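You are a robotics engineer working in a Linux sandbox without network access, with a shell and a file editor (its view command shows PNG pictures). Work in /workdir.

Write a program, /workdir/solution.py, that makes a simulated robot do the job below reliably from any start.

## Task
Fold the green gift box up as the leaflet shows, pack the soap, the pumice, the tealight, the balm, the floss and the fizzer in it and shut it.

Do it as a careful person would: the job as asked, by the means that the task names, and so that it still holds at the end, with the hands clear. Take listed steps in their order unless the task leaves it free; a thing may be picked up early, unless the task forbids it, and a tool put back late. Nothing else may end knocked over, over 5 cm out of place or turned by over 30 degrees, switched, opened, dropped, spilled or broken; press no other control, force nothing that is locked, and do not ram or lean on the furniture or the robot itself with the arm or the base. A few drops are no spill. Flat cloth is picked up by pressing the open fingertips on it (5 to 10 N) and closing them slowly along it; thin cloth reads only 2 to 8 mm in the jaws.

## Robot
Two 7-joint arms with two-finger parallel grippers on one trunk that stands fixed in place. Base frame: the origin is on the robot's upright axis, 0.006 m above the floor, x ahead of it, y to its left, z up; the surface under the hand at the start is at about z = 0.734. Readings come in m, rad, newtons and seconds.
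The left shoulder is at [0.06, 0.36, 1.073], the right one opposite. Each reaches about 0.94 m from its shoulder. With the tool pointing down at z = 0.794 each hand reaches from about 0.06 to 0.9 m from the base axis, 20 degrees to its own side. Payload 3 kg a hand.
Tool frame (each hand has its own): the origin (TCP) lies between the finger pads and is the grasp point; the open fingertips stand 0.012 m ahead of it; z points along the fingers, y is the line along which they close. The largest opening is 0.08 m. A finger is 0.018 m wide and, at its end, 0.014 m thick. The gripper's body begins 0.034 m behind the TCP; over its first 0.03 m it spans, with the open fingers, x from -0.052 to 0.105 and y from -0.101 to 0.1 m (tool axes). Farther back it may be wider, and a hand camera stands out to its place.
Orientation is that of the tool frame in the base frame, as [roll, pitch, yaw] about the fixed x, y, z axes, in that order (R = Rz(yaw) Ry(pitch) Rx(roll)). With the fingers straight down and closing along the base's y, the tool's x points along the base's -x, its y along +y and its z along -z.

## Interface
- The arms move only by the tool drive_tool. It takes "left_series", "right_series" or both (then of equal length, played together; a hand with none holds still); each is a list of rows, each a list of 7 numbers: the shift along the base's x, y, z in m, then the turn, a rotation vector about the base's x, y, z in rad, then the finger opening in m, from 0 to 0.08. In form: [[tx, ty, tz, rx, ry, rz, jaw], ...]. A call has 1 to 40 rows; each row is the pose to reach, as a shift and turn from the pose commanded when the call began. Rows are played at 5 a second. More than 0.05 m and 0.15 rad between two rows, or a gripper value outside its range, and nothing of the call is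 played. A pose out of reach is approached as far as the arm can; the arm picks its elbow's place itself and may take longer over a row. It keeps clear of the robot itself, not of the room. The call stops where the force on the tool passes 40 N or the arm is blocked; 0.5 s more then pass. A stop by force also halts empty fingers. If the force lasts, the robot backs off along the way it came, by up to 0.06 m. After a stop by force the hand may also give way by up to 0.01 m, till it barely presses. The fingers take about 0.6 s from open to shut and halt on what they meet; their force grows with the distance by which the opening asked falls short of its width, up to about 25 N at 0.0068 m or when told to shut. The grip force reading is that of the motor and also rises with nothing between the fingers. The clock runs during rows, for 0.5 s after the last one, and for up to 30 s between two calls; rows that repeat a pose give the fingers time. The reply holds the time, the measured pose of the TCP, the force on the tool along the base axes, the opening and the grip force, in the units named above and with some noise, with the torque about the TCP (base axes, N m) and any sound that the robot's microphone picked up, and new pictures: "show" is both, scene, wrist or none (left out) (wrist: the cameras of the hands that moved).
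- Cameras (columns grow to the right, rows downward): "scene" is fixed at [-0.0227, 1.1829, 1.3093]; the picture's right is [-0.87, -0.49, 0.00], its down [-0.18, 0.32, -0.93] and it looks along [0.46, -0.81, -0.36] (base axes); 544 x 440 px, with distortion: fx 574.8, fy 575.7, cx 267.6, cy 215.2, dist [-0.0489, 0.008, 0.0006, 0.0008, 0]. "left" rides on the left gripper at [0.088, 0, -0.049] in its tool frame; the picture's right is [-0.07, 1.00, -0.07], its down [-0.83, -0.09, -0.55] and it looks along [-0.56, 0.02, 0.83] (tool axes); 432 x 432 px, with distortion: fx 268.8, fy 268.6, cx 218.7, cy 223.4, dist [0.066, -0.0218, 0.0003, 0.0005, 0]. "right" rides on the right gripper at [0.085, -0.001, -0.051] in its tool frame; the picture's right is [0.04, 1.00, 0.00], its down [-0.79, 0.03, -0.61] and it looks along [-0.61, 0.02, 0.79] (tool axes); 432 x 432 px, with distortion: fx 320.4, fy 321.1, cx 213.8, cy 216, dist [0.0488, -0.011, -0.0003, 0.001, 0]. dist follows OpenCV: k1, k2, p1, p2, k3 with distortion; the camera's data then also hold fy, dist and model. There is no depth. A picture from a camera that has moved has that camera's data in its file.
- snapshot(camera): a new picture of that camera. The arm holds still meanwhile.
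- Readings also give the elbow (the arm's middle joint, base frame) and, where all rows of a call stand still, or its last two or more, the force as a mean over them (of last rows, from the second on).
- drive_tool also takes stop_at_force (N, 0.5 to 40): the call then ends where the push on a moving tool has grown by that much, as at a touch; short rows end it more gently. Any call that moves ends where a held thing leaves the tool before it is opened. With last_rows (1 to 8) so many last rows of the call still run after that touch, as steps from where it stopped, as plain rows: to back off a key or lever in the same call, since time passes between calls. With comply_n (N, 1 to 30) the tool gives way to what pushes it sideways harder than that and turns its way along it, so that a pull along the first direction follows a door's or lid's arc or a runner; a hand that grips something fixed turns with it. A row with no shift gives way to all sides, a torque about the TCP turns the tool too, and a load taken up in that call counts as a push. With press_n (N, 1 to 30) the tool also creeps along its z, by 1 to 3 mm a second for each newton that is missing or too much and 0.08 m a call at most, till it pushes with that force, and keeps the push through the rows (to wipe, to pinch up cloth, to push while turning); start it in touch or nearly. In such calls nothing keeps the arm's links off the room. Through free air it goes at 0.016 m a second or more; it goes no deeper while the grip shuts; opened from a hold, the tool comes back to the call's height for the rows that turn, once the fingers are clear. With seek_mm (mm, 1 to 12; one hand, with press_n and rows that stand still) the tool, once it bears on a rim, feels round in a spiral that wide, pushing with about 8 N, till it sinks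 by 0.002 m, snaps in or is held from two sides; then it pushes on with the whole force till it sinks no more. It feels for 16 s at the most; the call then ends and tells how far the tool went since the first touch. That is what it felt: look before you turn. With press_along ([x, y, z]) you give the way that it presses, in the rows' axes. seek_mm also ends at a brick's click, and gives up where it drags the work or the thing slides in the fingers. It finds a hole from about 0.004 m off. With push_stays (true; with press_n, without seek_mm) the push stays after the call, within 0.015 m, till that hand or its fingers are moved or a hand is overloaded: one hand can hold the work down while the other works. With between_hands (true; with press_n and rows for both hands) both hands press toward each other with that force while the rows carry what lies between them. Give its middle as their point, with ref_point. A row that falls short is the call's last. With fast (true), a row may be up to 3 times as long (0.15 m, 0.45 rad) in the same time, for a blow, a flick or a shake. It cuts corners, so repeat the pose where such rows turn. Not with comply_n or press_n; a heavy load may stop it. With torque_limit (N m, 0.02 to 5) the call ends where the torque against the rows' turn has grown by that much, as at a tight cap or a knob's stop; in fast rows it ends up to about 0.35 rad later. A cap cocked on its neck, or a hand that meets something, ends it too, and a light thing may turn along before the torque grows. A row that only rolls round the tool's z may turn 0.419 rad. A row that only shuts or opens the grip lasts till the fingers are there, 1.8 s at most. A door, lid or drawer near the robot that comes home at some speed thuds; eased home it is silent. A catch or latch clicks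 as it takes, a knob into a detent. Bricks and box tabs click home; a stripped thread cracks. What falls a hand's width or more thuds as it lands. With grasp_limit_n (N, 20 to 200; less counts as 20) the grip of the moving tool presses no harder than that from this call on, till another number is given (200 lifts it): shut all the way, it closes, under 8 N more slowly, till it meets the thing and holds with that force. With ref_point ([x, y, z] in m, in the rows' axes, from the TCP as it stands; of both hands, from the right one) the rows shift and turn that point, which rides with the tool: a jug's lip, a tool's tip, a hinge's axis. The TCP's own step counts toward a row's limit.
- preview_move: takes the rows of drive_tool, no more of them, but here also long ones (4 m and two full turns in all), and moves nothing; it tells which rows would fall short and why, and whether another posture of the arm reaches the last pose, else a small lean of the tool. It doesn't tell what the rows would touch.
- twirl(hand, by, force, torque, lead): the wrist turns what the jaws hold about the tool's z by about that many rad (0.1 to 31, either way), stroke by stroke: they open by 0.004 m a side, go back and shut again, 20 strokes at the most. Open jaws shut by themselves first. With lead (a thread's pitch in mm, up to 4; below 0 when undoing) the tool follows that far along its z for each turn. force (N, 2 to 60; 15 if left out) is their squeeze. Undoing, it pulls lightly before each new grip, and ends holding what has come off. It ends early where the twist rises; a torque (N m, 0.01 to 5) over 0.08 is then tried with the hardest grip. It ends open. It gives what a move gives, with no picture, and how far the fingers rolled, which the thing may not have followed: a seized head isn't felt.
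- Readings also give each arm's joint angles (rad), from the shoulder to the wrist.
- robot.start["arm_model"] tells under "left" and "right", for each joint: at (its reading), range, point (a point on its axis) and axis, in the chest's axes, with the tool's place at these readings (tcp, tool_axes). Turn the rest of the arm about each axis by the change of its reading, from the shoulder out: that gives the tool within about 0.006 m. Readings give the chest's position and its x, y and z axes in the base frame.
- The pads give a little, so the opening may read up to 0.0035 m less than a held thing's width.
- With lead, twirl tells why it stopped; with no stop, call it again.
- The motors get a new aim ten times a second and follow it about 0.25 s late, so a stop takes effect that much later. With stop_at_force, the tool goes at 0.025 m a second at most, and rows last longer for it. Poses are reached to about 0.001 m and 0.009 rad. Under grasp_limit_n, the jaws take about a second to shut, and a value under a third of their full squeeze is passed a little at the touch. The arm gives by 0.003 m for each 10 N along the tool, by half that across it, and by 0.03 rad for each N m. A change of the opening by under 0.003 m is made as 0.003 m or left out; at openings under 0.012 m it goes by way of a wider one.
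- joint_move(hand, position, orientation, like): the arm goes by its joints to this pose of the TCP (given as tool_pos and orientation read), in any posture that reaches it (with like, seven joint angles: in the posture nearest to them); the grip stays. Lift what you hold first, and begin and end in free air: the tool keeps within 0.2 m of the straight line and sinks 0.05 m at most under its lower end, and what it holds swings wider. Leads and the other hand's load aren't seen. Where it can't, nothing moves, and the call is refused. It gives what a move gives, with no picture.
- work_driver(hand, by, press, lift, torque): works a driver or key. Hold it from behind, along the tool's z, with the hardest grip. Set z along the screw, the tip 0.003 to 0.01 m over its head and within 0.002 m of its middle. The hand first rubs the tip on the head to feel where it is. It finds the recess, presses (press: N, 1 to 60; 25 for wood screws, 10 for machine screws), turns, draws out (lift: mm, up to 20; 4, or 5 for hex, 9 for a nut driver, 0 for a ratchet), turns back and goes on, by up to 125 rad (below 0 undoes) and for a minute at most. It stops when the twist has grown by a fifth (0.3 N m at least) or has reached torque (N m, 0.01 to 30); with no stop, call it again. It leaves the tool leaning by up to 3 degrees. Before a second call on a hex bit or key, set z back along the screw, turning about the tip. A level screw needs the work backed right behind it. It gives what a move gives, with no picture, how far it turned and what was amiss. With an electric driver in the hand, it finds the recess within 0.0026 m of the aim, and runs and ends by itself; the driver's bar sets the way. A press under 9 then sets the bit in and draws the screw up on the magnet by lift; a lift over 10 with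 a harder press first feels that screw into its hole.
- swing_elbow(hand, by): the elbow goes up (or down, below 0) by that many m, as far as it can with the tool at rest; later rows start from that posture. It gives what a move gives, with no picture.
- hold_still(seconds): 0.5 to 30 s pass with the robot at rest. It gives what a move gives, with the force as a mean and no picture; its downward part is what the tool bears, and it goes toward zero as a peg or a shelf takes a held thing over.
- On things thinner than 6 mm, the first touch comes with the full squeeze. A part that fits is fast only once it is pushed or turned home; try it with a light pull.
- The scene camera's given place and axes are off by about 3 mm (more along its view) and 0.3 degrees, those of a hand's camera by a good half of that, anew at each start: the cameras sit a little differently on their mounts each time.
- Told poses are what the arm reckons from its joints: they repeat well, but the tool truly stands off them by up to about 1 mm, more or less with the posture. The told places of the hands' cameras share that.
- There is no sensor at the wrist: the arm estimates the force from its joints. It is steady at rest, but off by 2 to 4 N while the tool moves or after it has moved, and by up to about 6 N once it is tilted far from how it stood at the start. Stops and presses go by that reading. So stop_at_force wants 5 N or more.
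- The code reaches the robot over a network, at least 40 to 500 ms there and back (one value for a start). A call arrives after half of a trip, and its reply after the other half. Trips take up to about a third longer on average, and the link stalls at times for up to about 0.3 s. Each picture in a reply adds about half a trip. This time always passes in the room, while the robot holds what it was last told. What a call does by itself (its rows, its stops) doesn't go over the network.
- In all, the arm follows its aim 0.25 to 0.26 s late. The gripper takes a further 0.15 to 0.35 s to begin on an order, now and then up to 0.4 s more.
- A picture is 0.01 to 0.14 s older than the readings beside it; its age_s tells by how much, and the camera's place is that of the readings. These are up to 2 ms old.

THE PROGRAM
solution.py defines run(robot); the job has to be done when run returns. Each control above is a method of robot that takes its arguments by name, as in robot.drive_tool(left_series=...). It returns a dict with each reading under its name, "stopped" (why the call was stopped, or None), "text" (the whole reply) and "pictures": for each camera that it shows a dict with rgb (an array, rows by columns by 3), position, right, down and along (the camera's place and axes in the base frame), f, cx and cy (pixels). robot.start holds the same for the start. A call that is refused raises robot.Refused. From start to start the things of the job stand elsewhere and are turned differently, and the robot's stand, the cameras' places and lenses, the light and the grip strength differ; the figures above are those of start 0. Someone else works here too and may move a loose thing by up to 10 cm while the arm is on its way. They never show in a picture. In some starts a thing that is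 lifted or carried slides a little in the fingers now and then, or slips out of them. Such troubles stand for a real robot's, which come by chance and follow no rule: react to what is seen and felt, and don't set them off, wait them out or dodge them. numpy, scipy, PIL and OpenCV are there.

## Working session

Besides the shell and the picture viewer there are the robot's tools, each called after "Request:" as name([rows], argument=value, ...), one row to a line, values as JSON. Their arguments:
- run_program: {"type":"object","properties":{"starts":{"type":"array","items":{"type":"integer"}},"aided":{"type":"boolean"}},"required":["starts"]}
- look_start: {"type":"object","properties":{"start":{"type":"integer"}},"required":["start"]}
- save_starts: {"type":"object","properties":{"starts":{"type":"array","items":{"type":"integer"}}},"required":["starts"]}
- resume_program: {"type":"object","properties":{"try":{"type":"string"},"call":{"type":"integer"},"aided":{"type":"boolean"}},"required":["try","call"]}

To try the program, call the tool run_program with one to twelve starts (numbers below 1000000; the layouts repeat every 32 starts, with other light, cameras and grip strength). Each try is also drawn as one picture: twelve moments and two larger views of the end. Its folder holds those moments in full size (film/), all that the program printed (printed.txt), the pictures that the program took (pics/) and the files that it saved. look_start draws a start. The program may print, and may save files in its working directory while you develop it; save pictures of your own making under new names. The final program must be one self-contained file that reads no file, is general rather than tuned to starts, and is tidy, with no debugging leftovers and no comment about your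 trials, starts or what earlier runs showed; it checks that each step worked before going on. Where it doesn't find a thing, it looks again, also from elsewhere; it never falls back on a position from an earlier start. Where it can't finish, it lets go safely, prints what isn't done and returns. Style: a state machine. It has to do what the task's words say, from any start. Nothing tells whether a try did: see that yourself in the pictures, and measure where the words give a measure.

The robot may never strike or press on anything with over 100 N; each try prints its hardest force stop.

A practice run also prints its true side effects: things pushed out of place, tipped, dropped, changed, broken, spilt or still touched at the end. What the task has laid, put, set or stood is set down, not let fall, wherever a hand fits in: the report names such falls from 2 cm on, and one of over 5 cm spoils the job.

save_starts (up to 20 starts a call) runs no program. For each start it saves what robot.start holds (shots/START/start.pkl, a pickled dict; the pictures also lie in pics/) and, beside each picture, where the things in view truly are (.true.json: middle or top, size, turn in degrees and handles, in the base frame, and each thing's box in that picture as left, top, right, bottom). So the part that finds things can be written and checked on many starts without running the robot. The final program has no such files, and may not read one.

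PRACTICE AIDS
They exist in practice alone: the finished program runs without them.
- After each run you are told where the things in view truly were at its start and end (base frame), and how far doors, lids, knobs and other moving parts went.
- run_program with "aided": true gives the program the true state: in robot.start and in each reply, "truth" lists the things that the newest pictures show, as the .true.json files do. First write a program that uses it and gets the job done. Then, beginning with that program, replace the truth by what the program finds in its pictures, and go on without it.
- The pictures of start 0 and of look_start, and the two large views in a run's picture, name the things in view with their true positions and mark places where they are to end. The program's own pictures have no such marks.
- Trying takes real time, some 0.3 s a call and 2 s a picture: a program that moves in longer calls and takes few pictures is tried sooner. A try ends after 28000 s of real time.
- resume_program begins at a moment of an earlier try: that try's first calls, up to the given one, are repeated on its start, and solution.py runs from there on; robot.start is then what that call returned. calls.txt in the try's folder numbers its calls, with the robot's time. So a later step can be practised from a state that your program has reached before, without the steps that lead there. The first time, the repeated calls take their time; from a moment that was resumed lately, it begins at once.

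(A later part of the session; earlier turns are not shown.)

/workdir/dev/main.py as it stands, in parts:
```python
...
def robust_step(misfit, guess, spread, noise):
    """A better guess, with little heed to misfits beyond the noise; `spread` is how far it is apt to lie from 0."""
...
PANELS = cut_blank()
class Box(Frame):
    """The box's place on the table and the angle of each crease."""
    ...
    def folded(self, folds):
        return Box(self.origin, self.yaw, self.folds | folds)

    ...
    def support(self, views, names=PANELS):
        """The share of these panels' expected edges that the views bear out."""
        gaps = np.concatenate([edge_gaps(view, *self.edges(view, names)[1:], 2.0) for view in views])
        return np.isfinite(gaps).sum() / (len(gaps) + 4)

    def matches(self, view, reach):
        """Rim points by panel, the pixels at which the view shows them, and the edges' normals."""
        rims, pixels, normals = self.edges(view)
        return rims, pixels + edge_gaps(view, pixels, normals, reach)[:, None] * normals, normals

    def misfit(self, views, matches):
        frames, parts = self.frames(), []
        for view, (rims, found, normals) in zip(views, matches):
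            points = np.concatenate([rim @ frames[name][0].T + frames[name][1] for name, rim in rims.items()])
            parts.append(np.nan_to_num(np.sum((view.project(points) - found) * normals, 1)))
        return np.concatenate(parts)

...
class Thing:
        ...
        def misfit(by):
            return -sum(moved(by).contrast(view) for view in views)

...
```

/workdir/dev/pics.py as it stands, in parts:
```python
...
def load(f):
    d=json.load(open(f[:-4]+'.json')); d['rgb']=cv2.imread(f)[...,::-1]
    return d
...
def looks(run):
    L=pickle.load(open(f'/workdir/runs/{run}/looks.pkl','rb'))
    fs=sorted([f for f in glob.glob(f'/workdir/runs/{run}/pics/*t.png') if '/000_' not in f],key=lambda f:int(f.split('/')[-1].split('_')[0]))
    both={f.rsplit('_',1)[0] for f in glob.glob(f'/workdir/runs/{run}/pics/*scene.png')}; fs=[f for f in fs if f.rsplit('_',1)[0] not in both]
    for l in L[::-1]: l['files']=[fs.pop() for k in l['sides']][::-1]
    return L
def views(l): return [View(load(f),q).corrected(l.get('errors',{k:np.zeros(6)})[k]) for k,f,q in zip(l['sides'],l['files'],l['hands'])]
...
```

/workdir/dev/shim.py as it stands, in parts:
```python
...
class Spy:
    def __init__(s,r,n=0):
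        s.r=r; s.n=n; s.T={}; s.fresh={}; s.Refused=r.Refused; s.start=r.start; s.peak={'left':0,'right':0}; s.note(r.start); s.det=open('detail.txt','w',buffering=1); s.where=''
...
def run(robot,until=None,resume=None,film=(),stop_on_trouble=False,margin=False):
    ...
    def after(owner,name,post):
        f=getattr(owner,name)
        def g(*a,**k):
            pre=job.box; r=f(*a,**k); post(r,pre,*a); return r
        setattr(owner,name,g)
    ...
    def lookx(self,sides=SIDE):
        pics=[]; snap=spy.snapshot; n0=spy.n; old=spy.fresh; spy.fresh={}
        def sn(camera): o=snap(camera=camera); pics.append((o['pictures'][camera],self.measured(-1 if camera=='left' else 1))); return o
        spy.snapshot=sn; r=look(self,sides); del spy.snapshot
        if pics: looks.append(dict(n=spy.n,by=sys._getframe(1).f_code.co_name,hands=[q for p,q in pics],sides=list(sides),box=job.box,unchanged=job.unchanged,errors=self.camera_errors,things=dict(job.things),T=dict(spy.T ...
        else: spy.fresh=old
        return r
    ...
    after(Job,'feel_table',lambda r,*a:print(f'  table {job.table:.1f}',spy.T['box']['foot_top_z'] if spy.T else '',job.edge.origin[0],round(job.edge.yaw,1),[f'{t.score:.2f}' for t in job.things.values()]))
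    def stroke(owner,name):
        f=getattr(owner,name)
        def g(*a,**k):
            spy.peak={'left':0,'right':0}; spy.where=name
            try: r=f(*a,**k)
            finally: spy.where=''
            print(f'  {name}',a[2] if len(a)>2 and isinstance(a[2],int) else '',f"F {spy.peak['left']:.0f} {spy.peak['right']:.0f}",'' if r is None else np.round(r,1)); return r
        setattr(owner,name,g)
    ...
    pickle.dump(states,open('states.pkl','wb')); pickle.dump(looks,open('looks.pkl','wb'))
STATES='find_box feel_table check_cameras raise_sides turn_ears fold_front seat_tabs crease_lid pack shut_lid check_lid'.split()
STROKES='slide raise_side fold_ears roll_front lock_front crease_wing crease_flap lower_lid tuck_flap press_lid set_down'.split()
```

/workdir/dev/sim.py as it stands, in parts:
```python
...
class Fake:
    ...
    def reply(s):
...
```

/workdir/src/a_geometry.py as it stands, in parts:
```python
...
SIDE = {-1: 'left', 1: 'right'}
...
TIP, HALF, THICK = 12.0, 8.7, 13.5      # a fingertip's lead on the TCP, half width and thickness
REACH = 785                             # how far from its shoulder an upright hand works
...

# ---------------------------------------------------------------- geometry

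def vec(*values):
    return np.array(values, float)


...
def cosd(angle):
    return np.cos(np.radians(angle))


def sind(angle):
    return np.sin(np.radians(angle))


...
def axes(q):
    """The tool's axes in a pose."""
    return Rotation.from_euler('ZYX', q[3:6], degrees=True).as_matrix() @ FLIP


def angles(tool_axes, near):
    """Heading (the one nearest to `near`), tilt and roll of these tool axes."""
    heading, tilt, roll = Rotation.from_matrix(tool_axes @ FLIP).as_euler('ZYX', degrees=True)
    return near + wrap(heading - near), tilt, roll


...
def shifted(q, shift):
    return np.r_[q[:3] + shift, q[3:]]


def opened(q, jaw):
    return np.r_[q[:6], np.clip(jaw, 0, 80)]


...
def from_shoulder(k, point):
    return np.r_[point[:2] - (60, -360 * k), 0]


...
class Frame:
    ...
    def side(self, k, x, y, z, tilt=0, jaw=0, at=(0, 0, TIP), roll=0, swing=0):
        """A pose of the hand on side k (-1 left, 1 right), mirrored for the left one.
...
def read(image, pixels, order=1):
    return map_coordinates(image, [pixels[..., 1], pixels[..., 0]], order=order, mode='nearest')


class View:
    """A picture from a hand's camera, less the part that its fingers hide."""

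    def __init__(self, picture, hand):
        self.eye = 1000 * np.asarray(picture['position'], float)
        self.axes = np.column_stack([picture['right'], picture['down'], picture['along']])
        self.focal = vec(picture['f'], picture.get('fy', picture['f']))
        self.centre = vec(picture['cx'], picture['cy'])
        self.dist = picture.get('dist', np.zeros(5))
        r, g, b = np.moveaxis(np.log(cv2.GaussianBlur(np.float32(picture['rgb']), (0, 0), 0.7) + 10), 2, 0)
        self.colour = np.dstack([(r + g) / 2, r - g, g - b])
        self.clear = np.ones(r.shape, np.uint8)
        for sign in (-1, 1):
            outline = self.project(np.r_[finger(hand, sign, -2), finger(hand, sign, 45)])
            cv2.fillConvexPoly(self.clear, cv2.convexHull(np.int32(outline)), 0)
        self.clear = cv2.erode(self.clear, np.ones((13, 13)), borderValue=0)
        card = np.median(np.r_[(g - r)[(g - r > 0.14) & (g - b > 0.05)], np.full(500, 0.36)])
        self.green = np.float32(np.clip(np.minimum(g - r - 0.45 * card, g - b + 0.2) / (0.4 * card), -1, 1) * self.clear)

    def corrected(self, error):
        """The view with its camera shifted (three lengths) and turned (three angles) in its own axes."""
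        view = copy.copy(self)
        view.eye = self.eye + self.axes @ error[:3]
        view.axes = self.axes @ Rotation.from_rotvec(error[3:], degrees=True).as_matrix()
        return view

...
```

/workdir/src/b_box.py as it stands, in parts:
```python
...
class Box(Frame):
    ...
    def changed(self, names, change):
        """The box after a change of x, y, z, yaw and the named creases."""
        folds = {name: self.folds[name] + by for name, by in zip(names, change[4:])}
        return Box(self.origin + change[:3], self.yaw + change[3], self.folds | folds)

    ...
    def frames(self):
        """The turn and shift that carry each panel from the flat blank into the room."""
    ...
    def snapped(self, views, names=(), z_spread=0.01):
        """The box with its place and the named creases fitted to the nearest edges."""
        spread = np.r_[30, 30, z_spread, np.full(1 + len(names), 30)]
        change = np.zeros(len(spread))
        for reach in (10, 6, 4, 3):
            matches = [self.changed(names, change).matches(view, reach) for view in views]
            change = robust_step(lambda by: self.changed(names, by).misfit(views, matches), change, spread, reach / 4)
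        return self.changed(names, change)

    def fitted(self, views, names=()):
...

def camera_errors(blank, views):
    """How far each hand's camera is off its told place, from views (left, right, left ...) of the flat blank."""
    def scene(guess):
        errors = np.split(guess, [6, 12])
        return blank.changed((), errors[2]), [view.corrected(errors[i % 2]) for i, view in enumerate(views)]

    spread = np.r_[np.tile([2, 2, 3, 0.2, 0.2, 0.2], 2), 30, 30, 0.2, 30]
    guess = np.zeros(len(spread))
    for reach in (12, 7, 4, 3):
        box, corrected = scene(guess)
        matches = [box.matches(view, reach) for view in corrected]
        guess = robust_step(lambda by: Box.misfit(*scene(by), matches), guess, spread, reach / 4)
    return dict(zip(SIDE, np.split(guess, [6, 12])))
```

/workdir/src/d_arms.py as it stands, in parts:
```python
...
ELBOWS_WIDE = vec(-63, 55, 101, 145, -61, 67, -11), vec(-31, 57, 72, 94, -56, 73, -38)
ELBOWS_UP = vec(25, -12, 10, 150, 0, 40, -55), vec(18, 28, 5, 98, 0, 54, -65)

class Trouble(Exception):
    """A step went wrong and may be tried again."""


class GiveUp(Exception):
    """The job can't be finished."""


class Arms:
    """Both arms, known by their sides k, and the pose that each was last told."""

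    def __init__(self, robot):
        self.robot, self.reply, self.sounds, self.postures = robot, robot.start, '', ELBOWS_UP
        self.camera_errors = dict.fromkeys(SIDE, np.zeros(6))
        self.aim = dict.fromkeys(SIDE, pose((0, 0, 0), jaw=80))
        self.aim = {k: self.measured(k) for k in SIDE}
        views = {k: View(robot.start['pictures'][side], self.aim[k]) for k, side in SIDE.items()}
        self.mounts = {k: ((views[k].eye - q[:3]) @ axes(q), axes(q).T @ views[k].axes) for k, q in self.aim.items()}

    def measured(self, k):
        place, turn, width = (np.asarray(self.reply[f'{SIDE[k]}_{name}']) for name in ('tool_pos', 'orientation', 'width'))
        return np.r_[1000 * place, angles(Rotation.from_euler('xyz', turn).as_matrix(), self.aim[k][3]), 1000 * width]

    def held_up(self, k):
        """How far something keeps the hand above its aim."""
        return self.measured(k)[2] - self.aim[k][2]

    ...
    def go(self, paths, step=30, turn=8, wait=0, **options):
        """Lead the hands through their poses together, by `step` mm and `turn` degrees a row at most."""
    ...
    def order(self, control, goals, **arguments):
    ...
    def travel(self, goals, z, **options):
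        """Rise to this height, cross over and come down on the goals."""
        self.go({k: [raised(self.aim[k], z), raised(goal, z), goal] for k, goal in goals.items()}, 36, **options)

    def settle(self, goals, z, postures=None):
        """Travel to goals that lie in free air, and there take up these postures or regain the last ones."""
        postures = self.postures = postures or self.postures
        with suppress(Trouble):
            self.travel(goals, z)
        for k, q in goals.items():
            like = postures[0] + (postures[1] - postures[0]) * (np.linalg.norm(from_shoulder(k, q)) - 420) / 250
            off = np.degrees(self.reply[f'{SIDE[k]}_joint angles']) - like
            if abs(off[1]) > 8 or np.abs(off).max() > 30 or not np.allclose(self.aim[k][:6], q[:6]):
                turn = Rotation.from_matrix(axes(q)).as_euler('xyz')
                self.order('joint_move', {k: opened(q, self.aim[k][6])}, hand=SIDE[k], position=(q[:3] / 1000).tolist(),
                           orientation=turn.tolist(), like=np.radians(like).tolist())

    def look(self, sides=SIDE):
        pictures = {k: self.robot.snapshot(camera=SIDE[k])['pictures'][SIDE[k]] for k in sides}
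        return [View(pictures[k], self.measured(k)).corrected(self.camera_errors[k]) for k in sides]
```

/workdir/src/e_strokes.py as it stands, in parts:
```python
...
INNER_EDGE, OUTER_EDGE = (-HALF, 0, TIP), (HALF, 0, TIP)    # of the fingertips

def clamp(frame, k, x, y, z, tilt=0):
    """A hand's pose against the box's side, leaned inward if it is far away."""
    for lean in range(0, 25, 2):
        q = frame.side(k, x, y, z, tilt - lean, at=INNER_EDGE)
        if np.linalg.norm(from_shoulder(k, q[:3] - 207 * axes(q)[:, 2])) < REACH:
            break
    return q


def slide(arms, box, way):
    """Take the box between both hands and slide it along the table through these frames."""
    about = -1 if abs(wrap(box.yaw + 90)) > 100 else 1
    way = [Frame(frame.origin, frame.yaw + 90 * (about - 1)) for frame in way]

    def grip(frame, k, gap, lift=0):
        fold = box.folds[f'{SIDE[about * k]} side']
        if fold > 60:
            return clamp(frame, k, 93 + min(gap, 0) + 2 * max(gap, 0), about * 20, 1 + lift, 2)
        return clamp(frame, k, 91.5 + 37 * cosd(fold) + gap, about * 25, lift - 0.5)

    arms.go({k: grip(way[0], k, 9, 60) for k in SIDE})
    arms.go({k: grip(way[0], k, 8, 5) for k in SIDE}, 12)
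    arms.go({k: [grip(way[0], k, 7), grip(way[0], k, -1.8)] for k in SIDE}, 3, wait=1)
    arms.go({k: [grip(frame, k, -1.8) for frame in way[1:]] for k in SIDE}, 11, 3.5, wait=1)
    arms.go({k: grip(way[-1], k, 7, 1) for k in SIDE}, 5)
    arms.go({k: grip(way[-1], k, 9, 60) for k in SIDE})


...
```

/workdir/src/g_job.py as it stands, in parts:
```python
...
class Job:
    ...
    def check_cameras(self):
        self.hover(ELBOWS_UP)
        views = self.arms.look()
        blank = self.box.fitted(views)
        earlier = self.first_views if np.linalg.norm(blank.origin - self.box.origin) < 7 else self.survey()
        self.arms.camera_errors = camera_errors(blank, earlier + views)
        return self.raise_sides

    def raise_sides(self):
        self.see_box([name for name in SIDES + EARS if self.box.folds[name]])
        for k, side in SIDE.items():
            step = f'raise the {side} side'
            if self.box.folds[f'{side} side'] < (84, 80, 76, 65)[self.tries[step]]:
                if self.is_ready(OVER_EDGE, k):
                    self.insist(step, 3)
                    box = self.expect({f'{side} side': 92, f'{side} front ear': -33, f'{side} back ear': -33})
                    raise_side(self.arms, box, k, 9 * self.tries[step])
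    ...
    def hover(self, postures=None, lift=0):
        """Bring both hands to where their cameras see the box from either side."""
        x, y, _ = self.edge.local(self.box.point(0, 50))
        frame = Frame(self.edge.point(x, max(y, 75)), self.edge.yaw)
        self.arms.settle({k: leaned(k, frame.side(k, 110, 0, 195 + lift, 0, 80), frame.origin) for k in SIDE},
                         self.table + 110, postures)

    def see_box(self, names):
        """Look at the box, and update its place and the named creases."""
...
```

View /tmp/m.png

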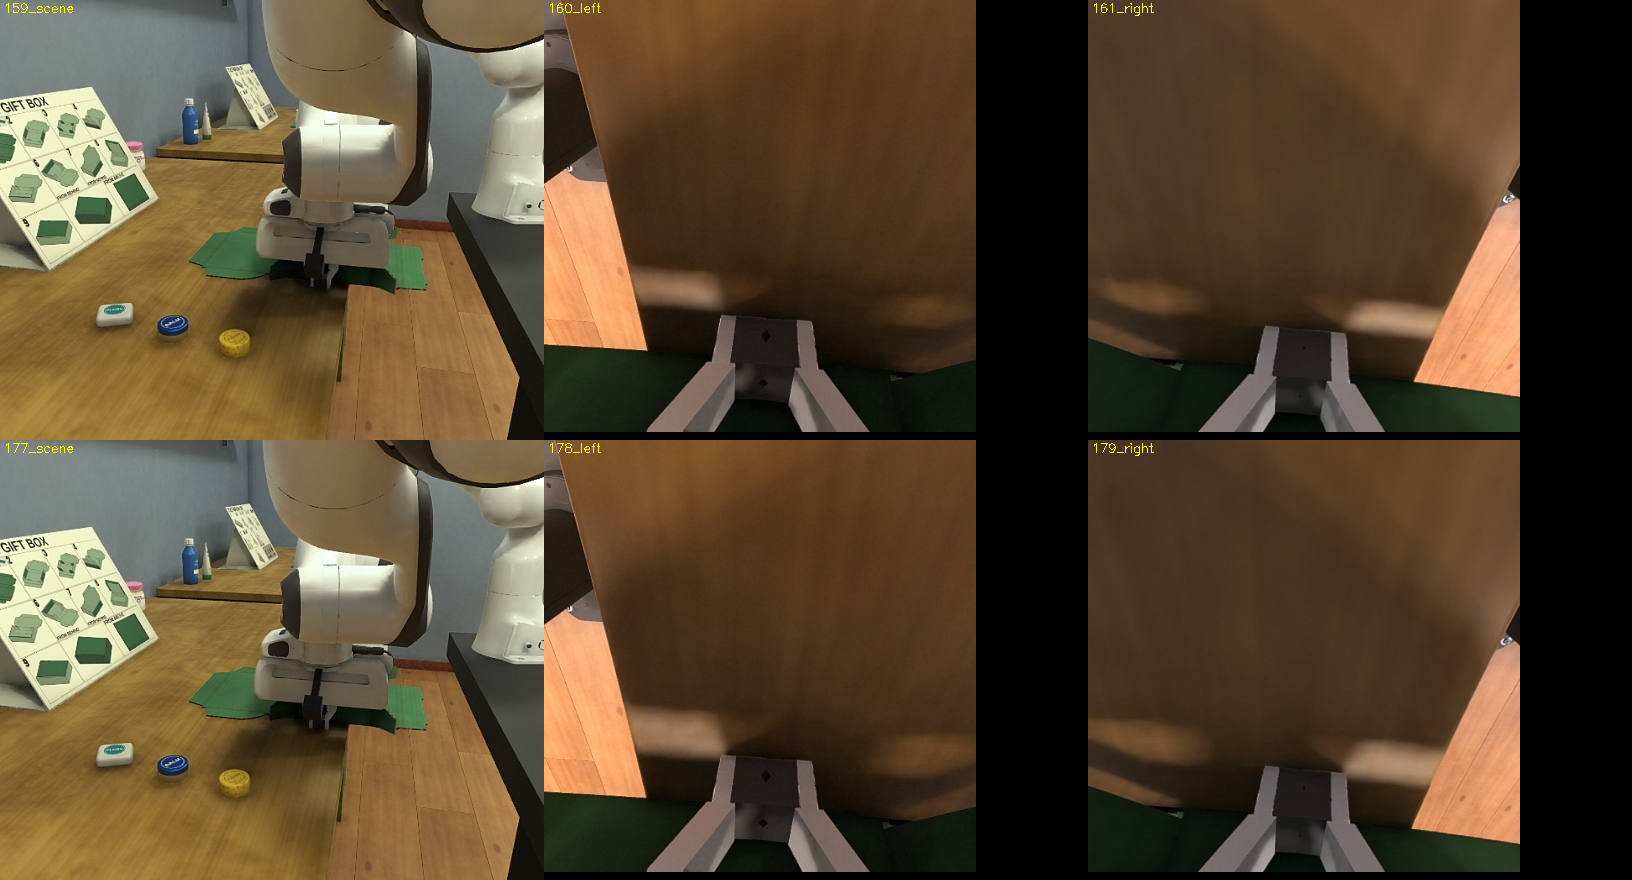

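```bash
cd /workdir && awk '$1>=13 && $1<=22 || $1>=98 && $1<=120' runs/055_start2/detail.txt | cut -c1-200; cat runs/055_start2/printed.txt | head -20; awk '$1>=13 && $1<=20' runs/054_start2/detail.txt | cut -c1-200
```

```text
14 travel 654 |[ 0.2  0.5 -0.1] F[1 0 0] w0.0 q[22, 16, 5, 157, -12, 8, -53] |[-0.1  0.3 -0. ] F[ 1 -1  0] w0.0 q[25, 15, 3, 159, -7, 6, -54] 
15 probe 1109 |[ 0.6 -0.7 -0. ] F[-1  0  1] w0.0 q[24, 19, 3, 156, -14, 5, -52] |[-0.   0.1 -0.2] F[ 0 -1  0] w0.0 q[26, 18, 1, 158, -8, 3, -53] 
16 probe 1109 |[ 1.1 -0.3  5.8] F[-5  4 17] w0.0 q[24, 21, 3, 155, -14, 4, -52] |[-0.3 -0.7  6.1] F[-5 -2 17] w0.0 q[27, 20, 0, 158, -8, 2, -53] 
17 travel 654 |[ 0.2 -0.1 -0.1] F[0 2 0] w0.0 q[21, 15, 6, 159, -14, 6, -50] |[-0.1  0.4  0.4] F[ 0 -1  0] w0.0 q[25, 13, 3, 162, -9, 5, -51] 
18 probe 1109 |[ 0.7  0.2 -0.1] F[0 0 1] w0.0 q[23, 18, 3, 158, -16, 4, -49] |[ 0.4 -0.2  0.2] F[2 0 1] w0.0 q[27, 17, 1, 161, -10, 2, -50] 
19 probe 1109 |[-0.1 -0.1  0.1] F[-1  0  1] w0.0 q[26, 21, 1, 157, -17, 1, -48] |[ 0.2 -0.5 -0. ] F[ 1 -1  1] w0.0 q[28, 21, 0, 160, -10, -1, -50] 
20 travel 654 |[-0.1 -0.1 -0.4] F[0 0 0] w79.9 q[17, 22, 12, 107, -6, 51, -59] |[ 0.5 -0.6  0.5] F[ 0 -4  1] w79.9 q[14, 15, 6, 119, -2, 47, -67] 
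98 travel 654 |[-0.3  0.  -0. ] F[-1  0  0] w79.9 q[-57, 50, 92, 134, -57, 65, -21] |[ 0.2 -0.1  0.5] F[-1 -2 -2] w79.9 q[-58, 53, 94, 136, -60, 67, -16] 
101 travel 654 |[-0.3  0.5 -0. ] F[0 0 0] w79.9 q[-56, 49, 92, 134, -57, 64, -21] |[-0.1 -0.1  0.2] F[ 0 -1 -1] w79.9 q[-58, 53, 94, 136, -60, 67, -16] 
102 raise_side 722 |[ 0.4 -0.5 -0.2] F[-3  0 -1] w0.0 q[-63, 68, 53, 149, -102, 22, -14] |[-0.1  0.2 -0.1] F[ 0 -2  0] w29.5 q[-36, 67, 63, 129, -87, 42, -2] 
103 raise_side 723 |[-0.1 -0.3 -0.1] F[-1 -1  2] w0.0 q[-62, 70, 52, 147, -104, 23, -14] |[ 0.3 -0.1  7.8] F[-1 -6 21] w29.5 q[-36, 67, 62, 129, -87, 42, -2] 
104 raise_side 724 |[-0.3  0.5  0.5] F[-4  5  0] w0.0 q[-48, 64, 65, 141, -89, 40, -6] |[ 0.5 -0.3  7.8] F[ 0 -5 20] w29.5 q[-36, 67, 62, 129, -87, 41, -2] 
105 raise_side 725 |[0.2 2.3 3.4] F[-4  9 11] w0.0 q[-41, 62, 65, 138, -87, 45, -2] |[ 0.8 -0.9  7.7] F[ 1 -7 21] w29.5 q[-36, 67, 62, 129, -87, 41, -2] 
106 raise_side 725 |[0.2 2.1 3.4] F[-4  9 11] w0.0 q[-41, 62, 65, 138, -87, 45, -2] |[ 0.9 -1.   7.7] F[ 1 -7 21] w29.5 q[-36, 67, 62, 129, -87, 41, -2] 
107 raise_side 726 |[-0.1 -0.2  0.5] F[-1 -1 -1] w0.0 q[-48, 58, 71, 142, -81, 46, -6] |[ 1.  -0.9  7.7] F[ 1 -7 22] w29.5 q[-36, 67, 62, 129, -87, 41, -2] 
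108 raise_side 727 |[ 0.1 -0.1  0.3] F[1 2 0] w0.0 q[-53, 57, 76, 144, -78, 48, -9] |[ 0.4 -0.2  0.1] F[ 1 -1  0] w29.5 q[-41, 63, 70, 133, -80, 45, -4] 
109 travel 654 |[-0.4 -0.7 -0.1] F[-1  0  1] w79.9 q[-56, 52, 93, 134, -59, 67, -20] |[-0.2 -0.   0.3] F[ 1 -2 -1] w79.5 q[-59, 52, 94, 136, -59, 66, -16] 
112 travel 654 |[ 0.3  0.4 -0.4] F[-1 -1  0] w79.9 q[-56, 52, 93, 134, -59, 67, -20] |[-0.1 -0.  -0. ] F[ 0 -1  0] w79.5 q[-59, 52, 94, 136, -59, 66, -16] 
113 raise_side 722 |[-0.3  0.8 -0. ] F[-2  0 -1] w29.7 q[-35, 66, 62, 128, -85, 41, -7] |[-0.2 -0.2  0.3] F[1 0 1] w0.0 q[-66, 71, 53, 150, -110, 26, -6] 
114 raise_side 723 |[ 0.1 -0.  10.9] F[-4  6 27] w29.5 q[-34, 66, 62, 128, -85, 41, -6] |[-0.4 -0.2  0.7] F[0 1 2] w0.0 q[-65, 72, 52, 149, -111, 26, -6] 
115 raise_side 724 |[ 0.6 -0.2 10.9] F[-3  6 26] w29.5 q[-34, 66, 62, 128, -85, 41, -7] |[-0.4 -1.2  1. ] F[-2 -4  0] w0.0 q[-51, 67, 66, 143, -94, 43, 0] 
116 raise_side 725 |[ 0.8 -0.2 11.1] F[-2  6 26] w29.5 q[-34, 66, 62, 128, -85, 41, -7] |[-0.2 -0.8  3.1] F[ 0 -5  7] w0.0 q[-44, 65, 66, 140, -92, 48, 3] 
117 raise_side 725 |[ 0.9 -0.3 11.1] F[-2  5 26] w29.5 q[-34, 66, 62, 128, -85, 41, -7] |[-0.1 -0.7  3. ] F[ 0 -5  7] w0.0 q[-44, 65, 66, 140, -92, 48, 3] 
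118 raise_side 726 |[ 0.9 -0.4 11.1] F[-1  5 26] w29.5 q[-34, 66, 62, 128, -85, 41, -7] |[-0.5 -0.2  0.2] F[ 1 -1 -1] w0.0 q[-51, 62, 73, 144, -85, 49, -1] 
119 raise_side 727 |[-0.   0.3 -0.8] F[-1 -1 -1] w29.7 q[-39, 63, 69, 131, -78, 44, -9] |[-0.3 -0.5  0.2] F[1 0 1] w0.0 q[-56, 60, 78, 146, -81, 51, -3] 
120 travel 654 |[-0.2 -0.1 -0.1] F[-3 -2  0] w79.9 q[-56, 52, 93, 134, -59, 66, -20] |[-0.2 -0.3  0.5] F[ 1 -1 -1] w79.9 q[-58, 56, 95, 136, -62, 69, -15] 
14 travel 654 |[-0.8  0.7  0.6] F[1 0 0] w0.0 q[20, 16, 6, 157, -14, 8, -52] |[-0.4  0.7  0.5] F[-1 -1  1] w0.0 q[25, 14, 3, 159, -7, 6, -54] 
15 probe 1109 |[0.1 0.3 0.2] F[-1  0  1] w0.0 q[22, 19, 4, 156, -15, 5, -51] |[ 0.1 -0.1  0.3] F[ 1 -1  0] w0.0 q[26, 18, 1, 158, -8, 4, -54] 
16 probe 1109 |[-0.   0.2  5.7] F[-3  4 16] w0.0 q[24, 21, 2, 155, -16, 3, -50] |[-0.1 -0.6  5.9] F[-5 -6 18] w0.0 q[27, 20, 0, 158, -8, 2, -53] 
17 travel 654 |[ 0.1 -0.1  0.7] F[0 1 0] w0.0 q[23, 14, 5, 160, -13, 6, -51] |[-0.1 -0.   0.2] F[ 0 -1  1] w0.0 q[26, 13, 3, 162, -8, 5, -51] 
18 probe 1109 |[ 0.2 -0.6  0.2] F[-2  0  1] w0.0 q[25, 18, 2, 158, -15, 3, -50] |[ 0.5 -0.1  0.5] F[ 0 -1 -1] w0.0 q[28, 17, 1, 161, -9, 2, -51] 
19 probe 1109 |[ 0.4 -0.2  0.9] F[0 0 0] w0.0 q[27, 21, 1, 158, -16, 1, -49] |[ 0.  -0.   0.5] F[1 0 1] w0.0 q[29, 20, 0, 160, -10, 0, -50] 
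20 travel 654 |[0.6 0.2 0.1] F[ 0 -1  0] w79.9 q[16, 23, 14, 107, -7, 51, -59] |[-0.  -0.5 -0.2] F[ 1 -2  1] w79.9 q[14, 15, 6, 118, -1, 47, -67] 
```

```bash
cd /workdir/dev && cat pics.py && cat > o1.py <<'E'
import sys; from pics import *
from main import *
np.set_printoptions(precision=2,suppress=True,linewidth=200)
L=looks(sys.argv[1])
for l in L:
    if l['by']!='see_box' and l['by']!='check_cameras': continue
    t=l['T']['box']; V=views(l)
    b=Box((1000*t['centre'][0],1000*t['centre'][1],l['table']),t['yaw']).folded({n:l['T'][n]['now'] for n in PANELS if n in l['T'] and 'now' in l['T'][n]})
    out=[]
    for v in V:
        def mv(g):
            w=copy.copy(v); w.eye=v.eye+g[:3]; w.axes=Rotation.from_rotvec(g[3:],degrees=True).as_matrix()@v.axes; return w
        for sp in (np.r_[9,9,9,.001,.001,1],np.r_[9,9,9,1,1,1]):
            g=np.zeros(6)
            for reach in (10,6,4,3):
                m=[b.matches(mv(g),reach)]
                g=robust_step(lambda by:b.misfit([mv(by)],m),g,sp,reach/4)
            out.append(f'{g} {b.support([mv(g)]):.2f}')
    print(l['n'],l['by'],t['centre'],t['yaw']); print('   L',*out[:2]); print('   R',*out[2:])
E
python o1.py 055_start2
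```

```text
from main import *
import json,glob,pickle,time
np.set_printoptions(precision=1,suppress=True,linewidth=200)
def load(f):
    d=json.load(open(f[:-4]+'.json')); d['rgb']=cv2.imread(f)[...,::-1]
    return d
def handof(p,start):
    h=min(('left','right'),key=lambda h:abs(start['pictures'][h]['f']-p['f'])+abs(start['pictures'][h]['cx']-p['cx'])); p0=start['pictures'][h]
    C=lambda p:np.column_stack([p['right'],p['down'],p['along']]); R0=Rotation.from_euler('xyz',start[h+'_orientation']).as_matrix(); D=C(p)@C(p0).T
    return np.r_[1000*(np.array(p['position'])+D@(np.array(start[h+'_tool_pos'])-p0['position'])),angles(D@R0,180),80]
def looks(run):
    L=pickle.load(open(f'/workdir/runs/{run}/looks.pkl','rb'))
    fs=sorted([f for f in glob.glob(f'/workdir/runs/{run}/pics/*t.png') if '/000_' not in f],key=lambda f:int(f.split('/')[-1].split('_')[0]))
    both={f.rsplit('_',1)[0] for f in glob.glob(f'/workdir/runs/{run}/pics/*scene.png')}; fs=[f for f in fs if f.rsplit('_',1)[0] not in both]
    for l in L[::-1]: l['files']=[fs.pop() for k in l['sides']][::-1]
    return L
def views(l): return [View(load(f),q).corrected(l.get('errors',{k:np.zeros(6)})[k]) for k,f,q in zip(l['sides'],l['files'],l['hands'])]
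def overlay(f,v,b,sc=1.4):
    im=cv2.resize(cv2.imread(f),None,fx=sc,fy=sc,interpolation=cv2.INTER_CUBIC); _,px,nr=b.edges(v); g=edge_gaps(v,px,nr,2.0)
    for p,a in zip(px,g): cv2.circle(im,tuple(np.int32((p+.5)*sc)),1,(0,255,255) if np.isfinite(a) else (0,0,255),-1)
    return im
22 check_cameras [0.565, -0.05, 0.744] -91.0
   L [ 0.9   0.94  3.08 -0.   -0.    0.26] 0.84 [ 0.82  1.87  1.93 -0.24 -0.01  0.27] 0.84
   R [ 1.2   3.6   0.56  0.   -0.    0.  ] 0.80 [ 0.24  2.6  -0.67  0.26 -0.15 -0.03] 0.81
25 see_box [0.565, -0.05, 0.744] -91.0
   L [ 0.99  0.65 -0.02 -0.   -0.    0.16] 0.84 [ 0.6   1.47 -1.02 -0.21 -0.05  0.18] 0.84
   R [ 1.37  1.06 -0.14  0.   -0.    0.03] 0.80 [ 0.22  0.33 -1.03  0.19 -0.16 -0.02] 0.80
69 see_box [0.565, -0.05, 0.744] -91.0
   L [ 0.75  0.71 -0.13 -0.   -0.    0.15] 0.83 [ 0.43  1.43 -1.02 -0.18 -0.04  0.17] 0.84
   R [ 1.59  0.99 -0.07  0.   -0.    0.01] 0.80 [ 0.43  0.24 -1.    0.2  -0.16 -0.03] 0.80
87 see_box [0.565, -0.05, 0.744] -91.0
   L [-2.77  0.89 -4.04  0.    0.    0.08] 0.74 [-0.62  0.94 -3.63  0.01  0.36 -0.04] 0.74
   R [ 1.01  0.86  0.77  0.   -0.   -0.  ] 0.72 [-0.19  0.1  -0.78  0.23 -0.2  -0.06] 0.72
90 see_box [0.565, -0.05, 0.744] -91.0
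   L [-2.87  0.21 -3.94  0.    0.    0.  ] 0.80 [-0.56  0.01 -3.64  0.05  0.29 -0.1 ] 0.80
   R [ 1.46  0.93  0.08  0.   -0.   -0.03] 0.79 [ 0.3   0.14 -0.89  0.2  -0.16 -0.08] 0.79
100 see_box [0.421, -0.001, 0.744] -92.0
   L [-4.15  0.86 -4.57 -0.    0.    0.35] 0.89 [-0.1   1.47 -5.2  -0.16  0.53  0.17] 0.88
   R [ 1.39  1.24  0.09  0.   -0.    0.13] 0.79 [ 1.56 -0.24 -1.86  0.39 -0.04  0.16] 0.80
111 see_box [0.422, -0.002, 0.744] -92.0
   L [-3.02  0.44 -4.1  -0.    0.   -0.05] 0.86 [-0.28  0.84 -4.38 -0.09  0.39 -0.13] 0.85
   R [ 1.29  0.52 -0.19  0.   -0.   -0.13] 0.87 [ 1.   -0.8  -1.82  0.35 -0.08 -0.14] 0.89
122 see_box [0.422, -0.002, 0.744] -92.0
   L [-4.01  0.49 -4.15  0.    0.    0.18] 0.89 [-1.84  0.59 -3.91  0.01  0.31  0.1 ] 0.89
   R [ 1.69 -0.11  0.3   0.   -0.    0.22] 0.92 [-0.05 -0.88 -0.7   0.22 -0.24  0.14] 0.92
125 see_box [0.422, -0.002, 0.744] -92.0
   L [-4.08  0.62 -4.02  0.    0.    0.19] 0.90 [-1.59  0.83 -3.86 -0.02  0.36  0.1 ] 0.90
   R [ 1.92  0.09  0.2   0.   -0.    0.2 ] 0.91 [ 0.31 -0.78 -0.91  0.25 -0.22  0.12] 0.90
139 see_box [0.422, -0.002, 0.744] -92.0
   L [-2.87  0.81 -3.39  0.    0.   -0.04] 0.91 [-0.22  0.22 -2.13  0.21  0.44 -0.19] 0.91
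   R [ 1.62 -0.48  1.    0.   -0.    0.35] 0.91 [ 1.6  -0.48  1.01 -0.   -0.    0.35] 0.91
142 see_box [0.422, -0.002, 0.744] -92.0
   L [-4.19  0.5  -3.89  0.    0.    0.2 ] 0.90 [-1.76  0.7  -3.84 -0.03  0.35  0.13] 0.89
   R [ 1.85 -0.14 -0.14  0.   -0.    0.23] 0.92 [ 0.06 -0.8  -1.03  0.2  -0.25  0.14] 0.92
```

```bash
cd /workdir && python - <<'E'
import re
def sub(f,a,b,n=1):
    s=open(f).read(); assert a in s,(f,a); open(f,'w').write(s.replace(a,b) if n==0 else s.replace(a,b,n))
f='src/a_geometry.py'
sub(f,"""    def __init__(self, picture, hand):
        self.eye = 1000 * np.asarray(picture['position'], float)
""","""    def __init__(self, picture, hand, shift=0):
        self.eye = 1000 * np.asarray(picture['position'], float) + shift
""")
f='src/b_box.py'
sub(f,"""        change = np.zeros(len(spread))
        for reach in (10, 6, 4, 3):
            matches = [self.changed(names, change).matches(view, reach) for view in views]
            change = robust_step(lambda by: self.changed(names, by).misfit(views, matches), change, spread, reach / 4)
        return self.changed(names, change)
""","""        return self.changed(names, adjust(lambda by: (self.changed(names, by), views), spread))
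""")
s=open(f).read(); i=s.index('def camera_errors')
open(f,'w').write(s[:i]+'''def adjust(scene, spread):
    """The values for which the box and the views that `scene` makes of them agree best."""
    guess = np.zeros(len(spread))
    for reach in (11, 7, 4, 3):
        box, views = scene(guess)
        matches = [box.matches(view, reach) for view in views]
        guess = robust_step(lambda by: Box.misfit(*scene(by), matches), guess, spread, reach / 4)
    return guess


def camera_errors(blank, views):
    """How far each hand's camera is off its told place, from views (left, right, left ...) of the flat blank."""
    def scene(guess):
        errors = np.split(guess, [6, 12])
        return blank.changed((), errors[2]), [view.corrected(errors[i % 2]) for i, view in enumerate(views)]

    return dict(zip(SIDE, np.split(adjust(scene, np.r_[np.tile([2, 2, 3, 0.2, 0.2, 0.2], 2), 30, 30, 0.2, 30]), [6, 12])))


def hand_error(blank, view):
    """How far a hand is off its reckoned place, from its view of the flat blank."""
    error = adjust(lambda by: (blank, [view.corrected(by)]), vec(9, 9, 9, 0.01, 0.01, 0.01))
    if blank.support([view.corrected(error)]) < 0.5:
        raise Trouble('the box is no longer where it was')
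    return view.axes @ error[:3]


''')
f='src/d_arms.py'
sub(f,'''class Trouble(Exception):
    """A step went wrong and may be tried again."""


class GiveUp(Exception):
    """The job can't be finished."""


''','')
sub('src/a_geometry.py','''# ---------------------------------------------------------------- geometry
''','''class Trouble(Exception):
    """A step went wrong and may be tried again."""


class GiveUp(Exception):
    """The job can't be finished."""


# ---------------------------------------------------------------- geometry
''')
sub(f,"""        self.camera_errors = dict.fromkeys(SIDE, np.zeros(6))
""","""        self.camera_errors, self.wide_errors = dict.fromkeys(SIDE, np.zeros(6)), dict.fromkeys(SIDE, np.zeros(3))
""")
sub(f,"""    def measured(self, k):
        place, turn, width = (np.asarray(self.reply[f'{SIDE[k]}_{name}']) for name in ('tool_pos', 'orientation', 'width'))
        return np.r_[1000 * place, angles(Rotation.from_euler('xyz', turn).as_matrix(), self.aim[k][3]), 1000 * width]
""","""    def error(self, k):
        return self.wide_errors[k] * (self.postures is ELBOWS_WIDE)

    def correct(self, k, error):
        \"\"\"Note that, with wide elbows, the hand stands this far from where it is reckoned to.\"\"\"
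        self.wide_errors[k], self.aim[k] = self.wide_errors[k] + error, shifted(self.aim[k], error)

    def measured(self, k):
        place, turn, width = (np.asarray(self.reply[f'{SIDE[k]}_{name}']) for name in ('tool_pos', 'orientation', 'width'))
        turn = Rotation.from_euler('xyz', turn).as_matrix()
        return np.r_[1000 * place + self.error(k), angles(turn, self.aim[k][3]), 1000 * width]
""")
sub(f,"""        postures = self.postures = postures or self.postures
        with suppress(Trouble):
            self.travel(goals, z)
""","""        with suppress(Trouble):
            self.travel(goals, z)
        postures = self.postures = postures or self.postures
""")
sub(f,"""                turn = Rotation.from_matrix(axes(q)).as_euler('xyz')
                self.order('joint_move', {k: opened(q, self.aim[k][6])}, hand=SIDE[k], position=(q[:3] / 1000).tolist(),
""","""                place, turn = (q[:3] - self.error(k)) / 1000, Rotation.from_matrix(axes(q)).as_euler('xyz')
                self.order('joint_move', {k: opened(q, self.aim[k][6])}, hand=SIDE[k], position=place.tolist(),
""")
sub(f,"View(pictures[k], self.measured(k)).corr","View(pictures[k], self.measured(k), self.error(k)).corr")
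f='src/e_strokes.py'
sub(f,"""def clamp(frame, k, x, y, z, tilt=0):
    \"\"\"A hand's pose against the box's side, leaned inward if it is far away.\"\"\"
    for lean in range(0, 25, 2):
        q = frame.side(k, x, y, z, tilt - lean, at=INNER_EDGE)
        if np.linalg.norm(from_shoulder(k, q[:3] - 207 * axes(q)[:, 2])) < REACH:
            break
    return q
""","""def clamp(frame, k, x, y, z, tilt=0):
    \"\"\"A hand's pose against the box's side, leaned inward if it is far away.\"\"\"
    for lean in range(0, 25, 2):
        q = frame.side(k, x, y, z + 2 * HALF * sind(max(tilt - lean, 0)), tilt - lean, at=INNER_EDGE)
        if np.linalg.norm(from_shoulder(k, q[:3] - 207 * axes(q)[:, 2])) < REACH:
            break
    return q
""")
sub(f,"""            return clamp(frame, k, 93 + min(gap, 0) + 2 * max(gap, 0), about * 20, 1 + lift, 2)
        return clamp(frame, k, 91.5 + 37 * cosd(fold) + gap, about * 25, lift - 0.5)

    arms.go({k: grip(way[0], k, 9, 60) for k in SIDE})
    arms.go({k: grip(way[0], k, 8, 5) for k in SIDE}, 12)
    arms.go({k: [grip(way[0], k, 7), grip(way[0], k, -1.8)] for k in SIDE}, 3, wait=1)
    arms.go({k: [grip(frame, k, -1.8) for frame in way[1:]] for k in SIDE}, 11, 3.5, wait=1)
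    arms.go({k: grip(way[-1], k, 7, 1) for k in SIDE}, 5)
""","""            return clamp(frame, k, 93 + min(gap, 0) + 2 * max(gap, 0), about * 20, z or 1.5, 2)
        return clamp(frame, k, 91.5 + 37 * cosd(fold) + gap, about * 25, z or 0.6)

    arms.go({k: grip(way[0], k, 9, 60) for k in SIDE})
    arms.go({k: grip(way[0], k, 8, 7) for k in SIDE}, 12)
    arms.go({k: grip(way[0], k, 8, -4) for k in SIDE}, 2, wait=1)
    for k in SIDE:
        arms.correct(k, vec(0, 0, max(4 - arms.held_up(k), -4)))
    arms.go({k: grip(way[0], k, 8) for k in SIDE})
    arms.go({k: grip(way[0], k, -1.8) for k in SIDE}, 3, wait=1)
    arms.go({k: [grip(frame, k, -1.8) for frame in way[1:]] for k in SIDE}, 11, 3.5, wait=1)
    arms.go({k: grip(way[-1], k, 7, 3) for k in SIDE}, 5)
""")
sub(f,"def grip(frame, k, gap, lift=0):","def grip(frame, k, gap, z=None):")
sub(f,'''"""Take the box between both hands and slide it along the table through these frames."""''','''"""Feel for the table beside the box, take the box between both hands and slide it through these frames."""''')
f='src/g_job.py'
sub(f,"""        self.arms.camera_errors = camera_errors(blank, earlier + views)
        return self.raise_sides
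""","""        self.arms.camera_errors = camera_errors(blank, earlier + views)
        return self.check_hands

    def check_hands(self):
        self.hover(ELBOWS_UP)
        self.see_box(())
        self.hover(ELBOWS_WIDE)
        for k, view in zip(SIDE, self.arms.look()):
            self.arms.correct(k, hand_error(self.box, view))
        return self.raise_sides
""")
f='dev/shim.py'
sub(f,"check_cameras raise_sides","check_cameras check_hands raise_sides")
sub(f,"errors=self.camera_errors,","errors=self.camera_errors,shifts={k:self.error(k) for k in SIDE},")
sub(f,"    def stroke(owner,name):","    after(Arms,'correct',lambda r,pre,self,k,e:print(f' [{k} err {self.wide_errors[k]}]',end=''))\n    def stroke(owner,name):")
sub('dev/pics.py',"View(load(f),q)","View(load(f),q,l.get('shifts',{k:0})[k])")
E
dev/use "stop_on_trouble=2"
```

```text
(no output)
```

Request:
run_program(starts=[2], aided=true)

```text
start 2: the program ran to its end; ended at 481 s after 247 calls; force stops 1, the hardest at 50 N; side effects: gift left front ear is still touched; picture: runs/056_start2/film.png
truly, at the start (base frame, m): green gift box middle [0.565, -0.05, 0.744], turned -91.0 degrees; soap middle [0.594, -0.245, 0.751], turned -68.0 degrees; green gift box inside top [0.567, -0.05, 0.745], turned -91.0 degrees; pumice middle [0.498, -0.224, 0.752], turned -56.0 degrees; tealight middle [0.531, -0.448, 0.751], turned 33.0 degrees; balm middle [0.578, 0.2, 0.752], turned -120.0 degrees; floss middle [0.712, 0.224, 0.751], turned -158.0 degrees; fizzer middle [0.531, 0.302, 0.752], turned -125.0 degrees; green gift box right front ear middle [0.479, -0.159, 0.744], turned to 0.0 degrees (shut 90.0, open 0.0); green gift box right side middle [0.563, -0.161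, 0.744], turned to 0.0 degrees (shut 90.0, open 0.0); green gift box front wall middle [0.482, -0.049, 0.744], turned to -0.0 degrees (shut 90.0, open 0.0); green gift box wall top middle [0.459, -0.048, 0.744], turned to -0.0 degrees (shut 90.0, open 0.0); green gift box inner wall middle [0.437, -0.048, 0.744], turned to 0.0 degrees (shut 90.0, open 0.0); green gift box right back ear middle [0.645, -0.162, 0.744], turned to 0.0 degrees (shut 90.0, open 0.0); green gift box left front ear middle [0.482, 0.062, 0.744], turned to 0.0 degrees (shut 90.0, open 0.0); green gift box left side middle [0.567, 0.061, 0.744], turned to 0.0 degrees (shut 90.0, open 0.0)
truly, at the end (base frame, m): green gift box middle [0.503, -0.003, 0.748], turned -93.0 degrees; green gift box inside top [0.504, -0.003, 0.749], turned -93.0 degrees; balm middle [0.634, 0.298, 0.752], turned -120.0 degrees; floss middle [0.739, 0.294, 0.751], turned -157.0 degrees; fizzer middle [0.531, 0.302, 0.752], turned -125.0 degrees; green gift box left front ear middle [0.428, 0.076, 0.762], turned to 44.5 degrees (shut 90.0, open 0.0); green gift box left side middle [0.506, 0.089, 0.767], turned to 89.9 degrees (shut 90.0, open 0.0); green gift box inner wall middle [0.397, 0.003, 0.768], turned to 36.0 degrees (shut 90.0, open 0.0); green gift box front wall middle [0.42, 0.002, 0.744], turned to 3.7 degrees (shut 90.0, open 0.0); green gift box wall top middle [0.399, 0.003, 0.747], turned to 53.7 degrees (shut 90.0, open 0.0); green gift box left back ear middle [0.567, 0.064, 0.771], turned to 86.8 degrees (shut 90.0, open 0.0); green gift box right front ear middle [0.436, -0.067, 0.762], turned to 87.3 degrees (shut 90.0, open 0.0); green gift box right lid wing middle [0.661, -0.112, 0.757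], turned to 0.5 degrees (shut 90.0, open 0.0); green gift box right back ear middle [0.562, -0.076, 0.77], turned to 80.6 degrees (shut 90.0, open 0.0); green gift box back wall middle [0.586, -0.007, 0.753], turned to -0.9 degrees (shut 90.0, open 0.0); green gift box right side middle [0.497, -0.094, 0.767], turned to 91.6 degrees (shut 90.0, open 0.0)
truly, parts that move: green gift box right front ear turns from 90 (shut) to 0 (open) degrees: 0 at the start, -63.8 to 160.6 on the way, 87.3 at the end; green gift box right side turns from 90 (shut) to 0 (open) degrees: 0 at the start, -0.1 to 155.8 on the way, 91.6 at the end; green gift box front wall turns from 90 (shut) to 0 (open) degrees: -0 at the start, -0 to 91.6 on the way, 3.7 at the end; green gift box wall top turns from 90 (shut) to 0 (open) degrees: -0 at the start, -0 to 98.6 on the way, 53.7 at the end; green gift box inner wall turns from 90 (shut) to 0 (open) degrees: 0 at the start, 0 to 73.9 on the way, 36 at the end; green gift box right back ear turns from 90 (shut) to 0 (open) degrees: 0 at the start, -63.8 to 155.9 on the way, 80.6 at the end; green gift box left front ear turns from 90 (shut) to 0 (open) degrees: 0 at the start, -68 to 159.7 on the way, 44.5 at the end; green gift box left side turns from 90 (shut) to 0 (open) degrees: 0 at the start, -0.1 to 157.1 on the way, 89.9 at the end
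```

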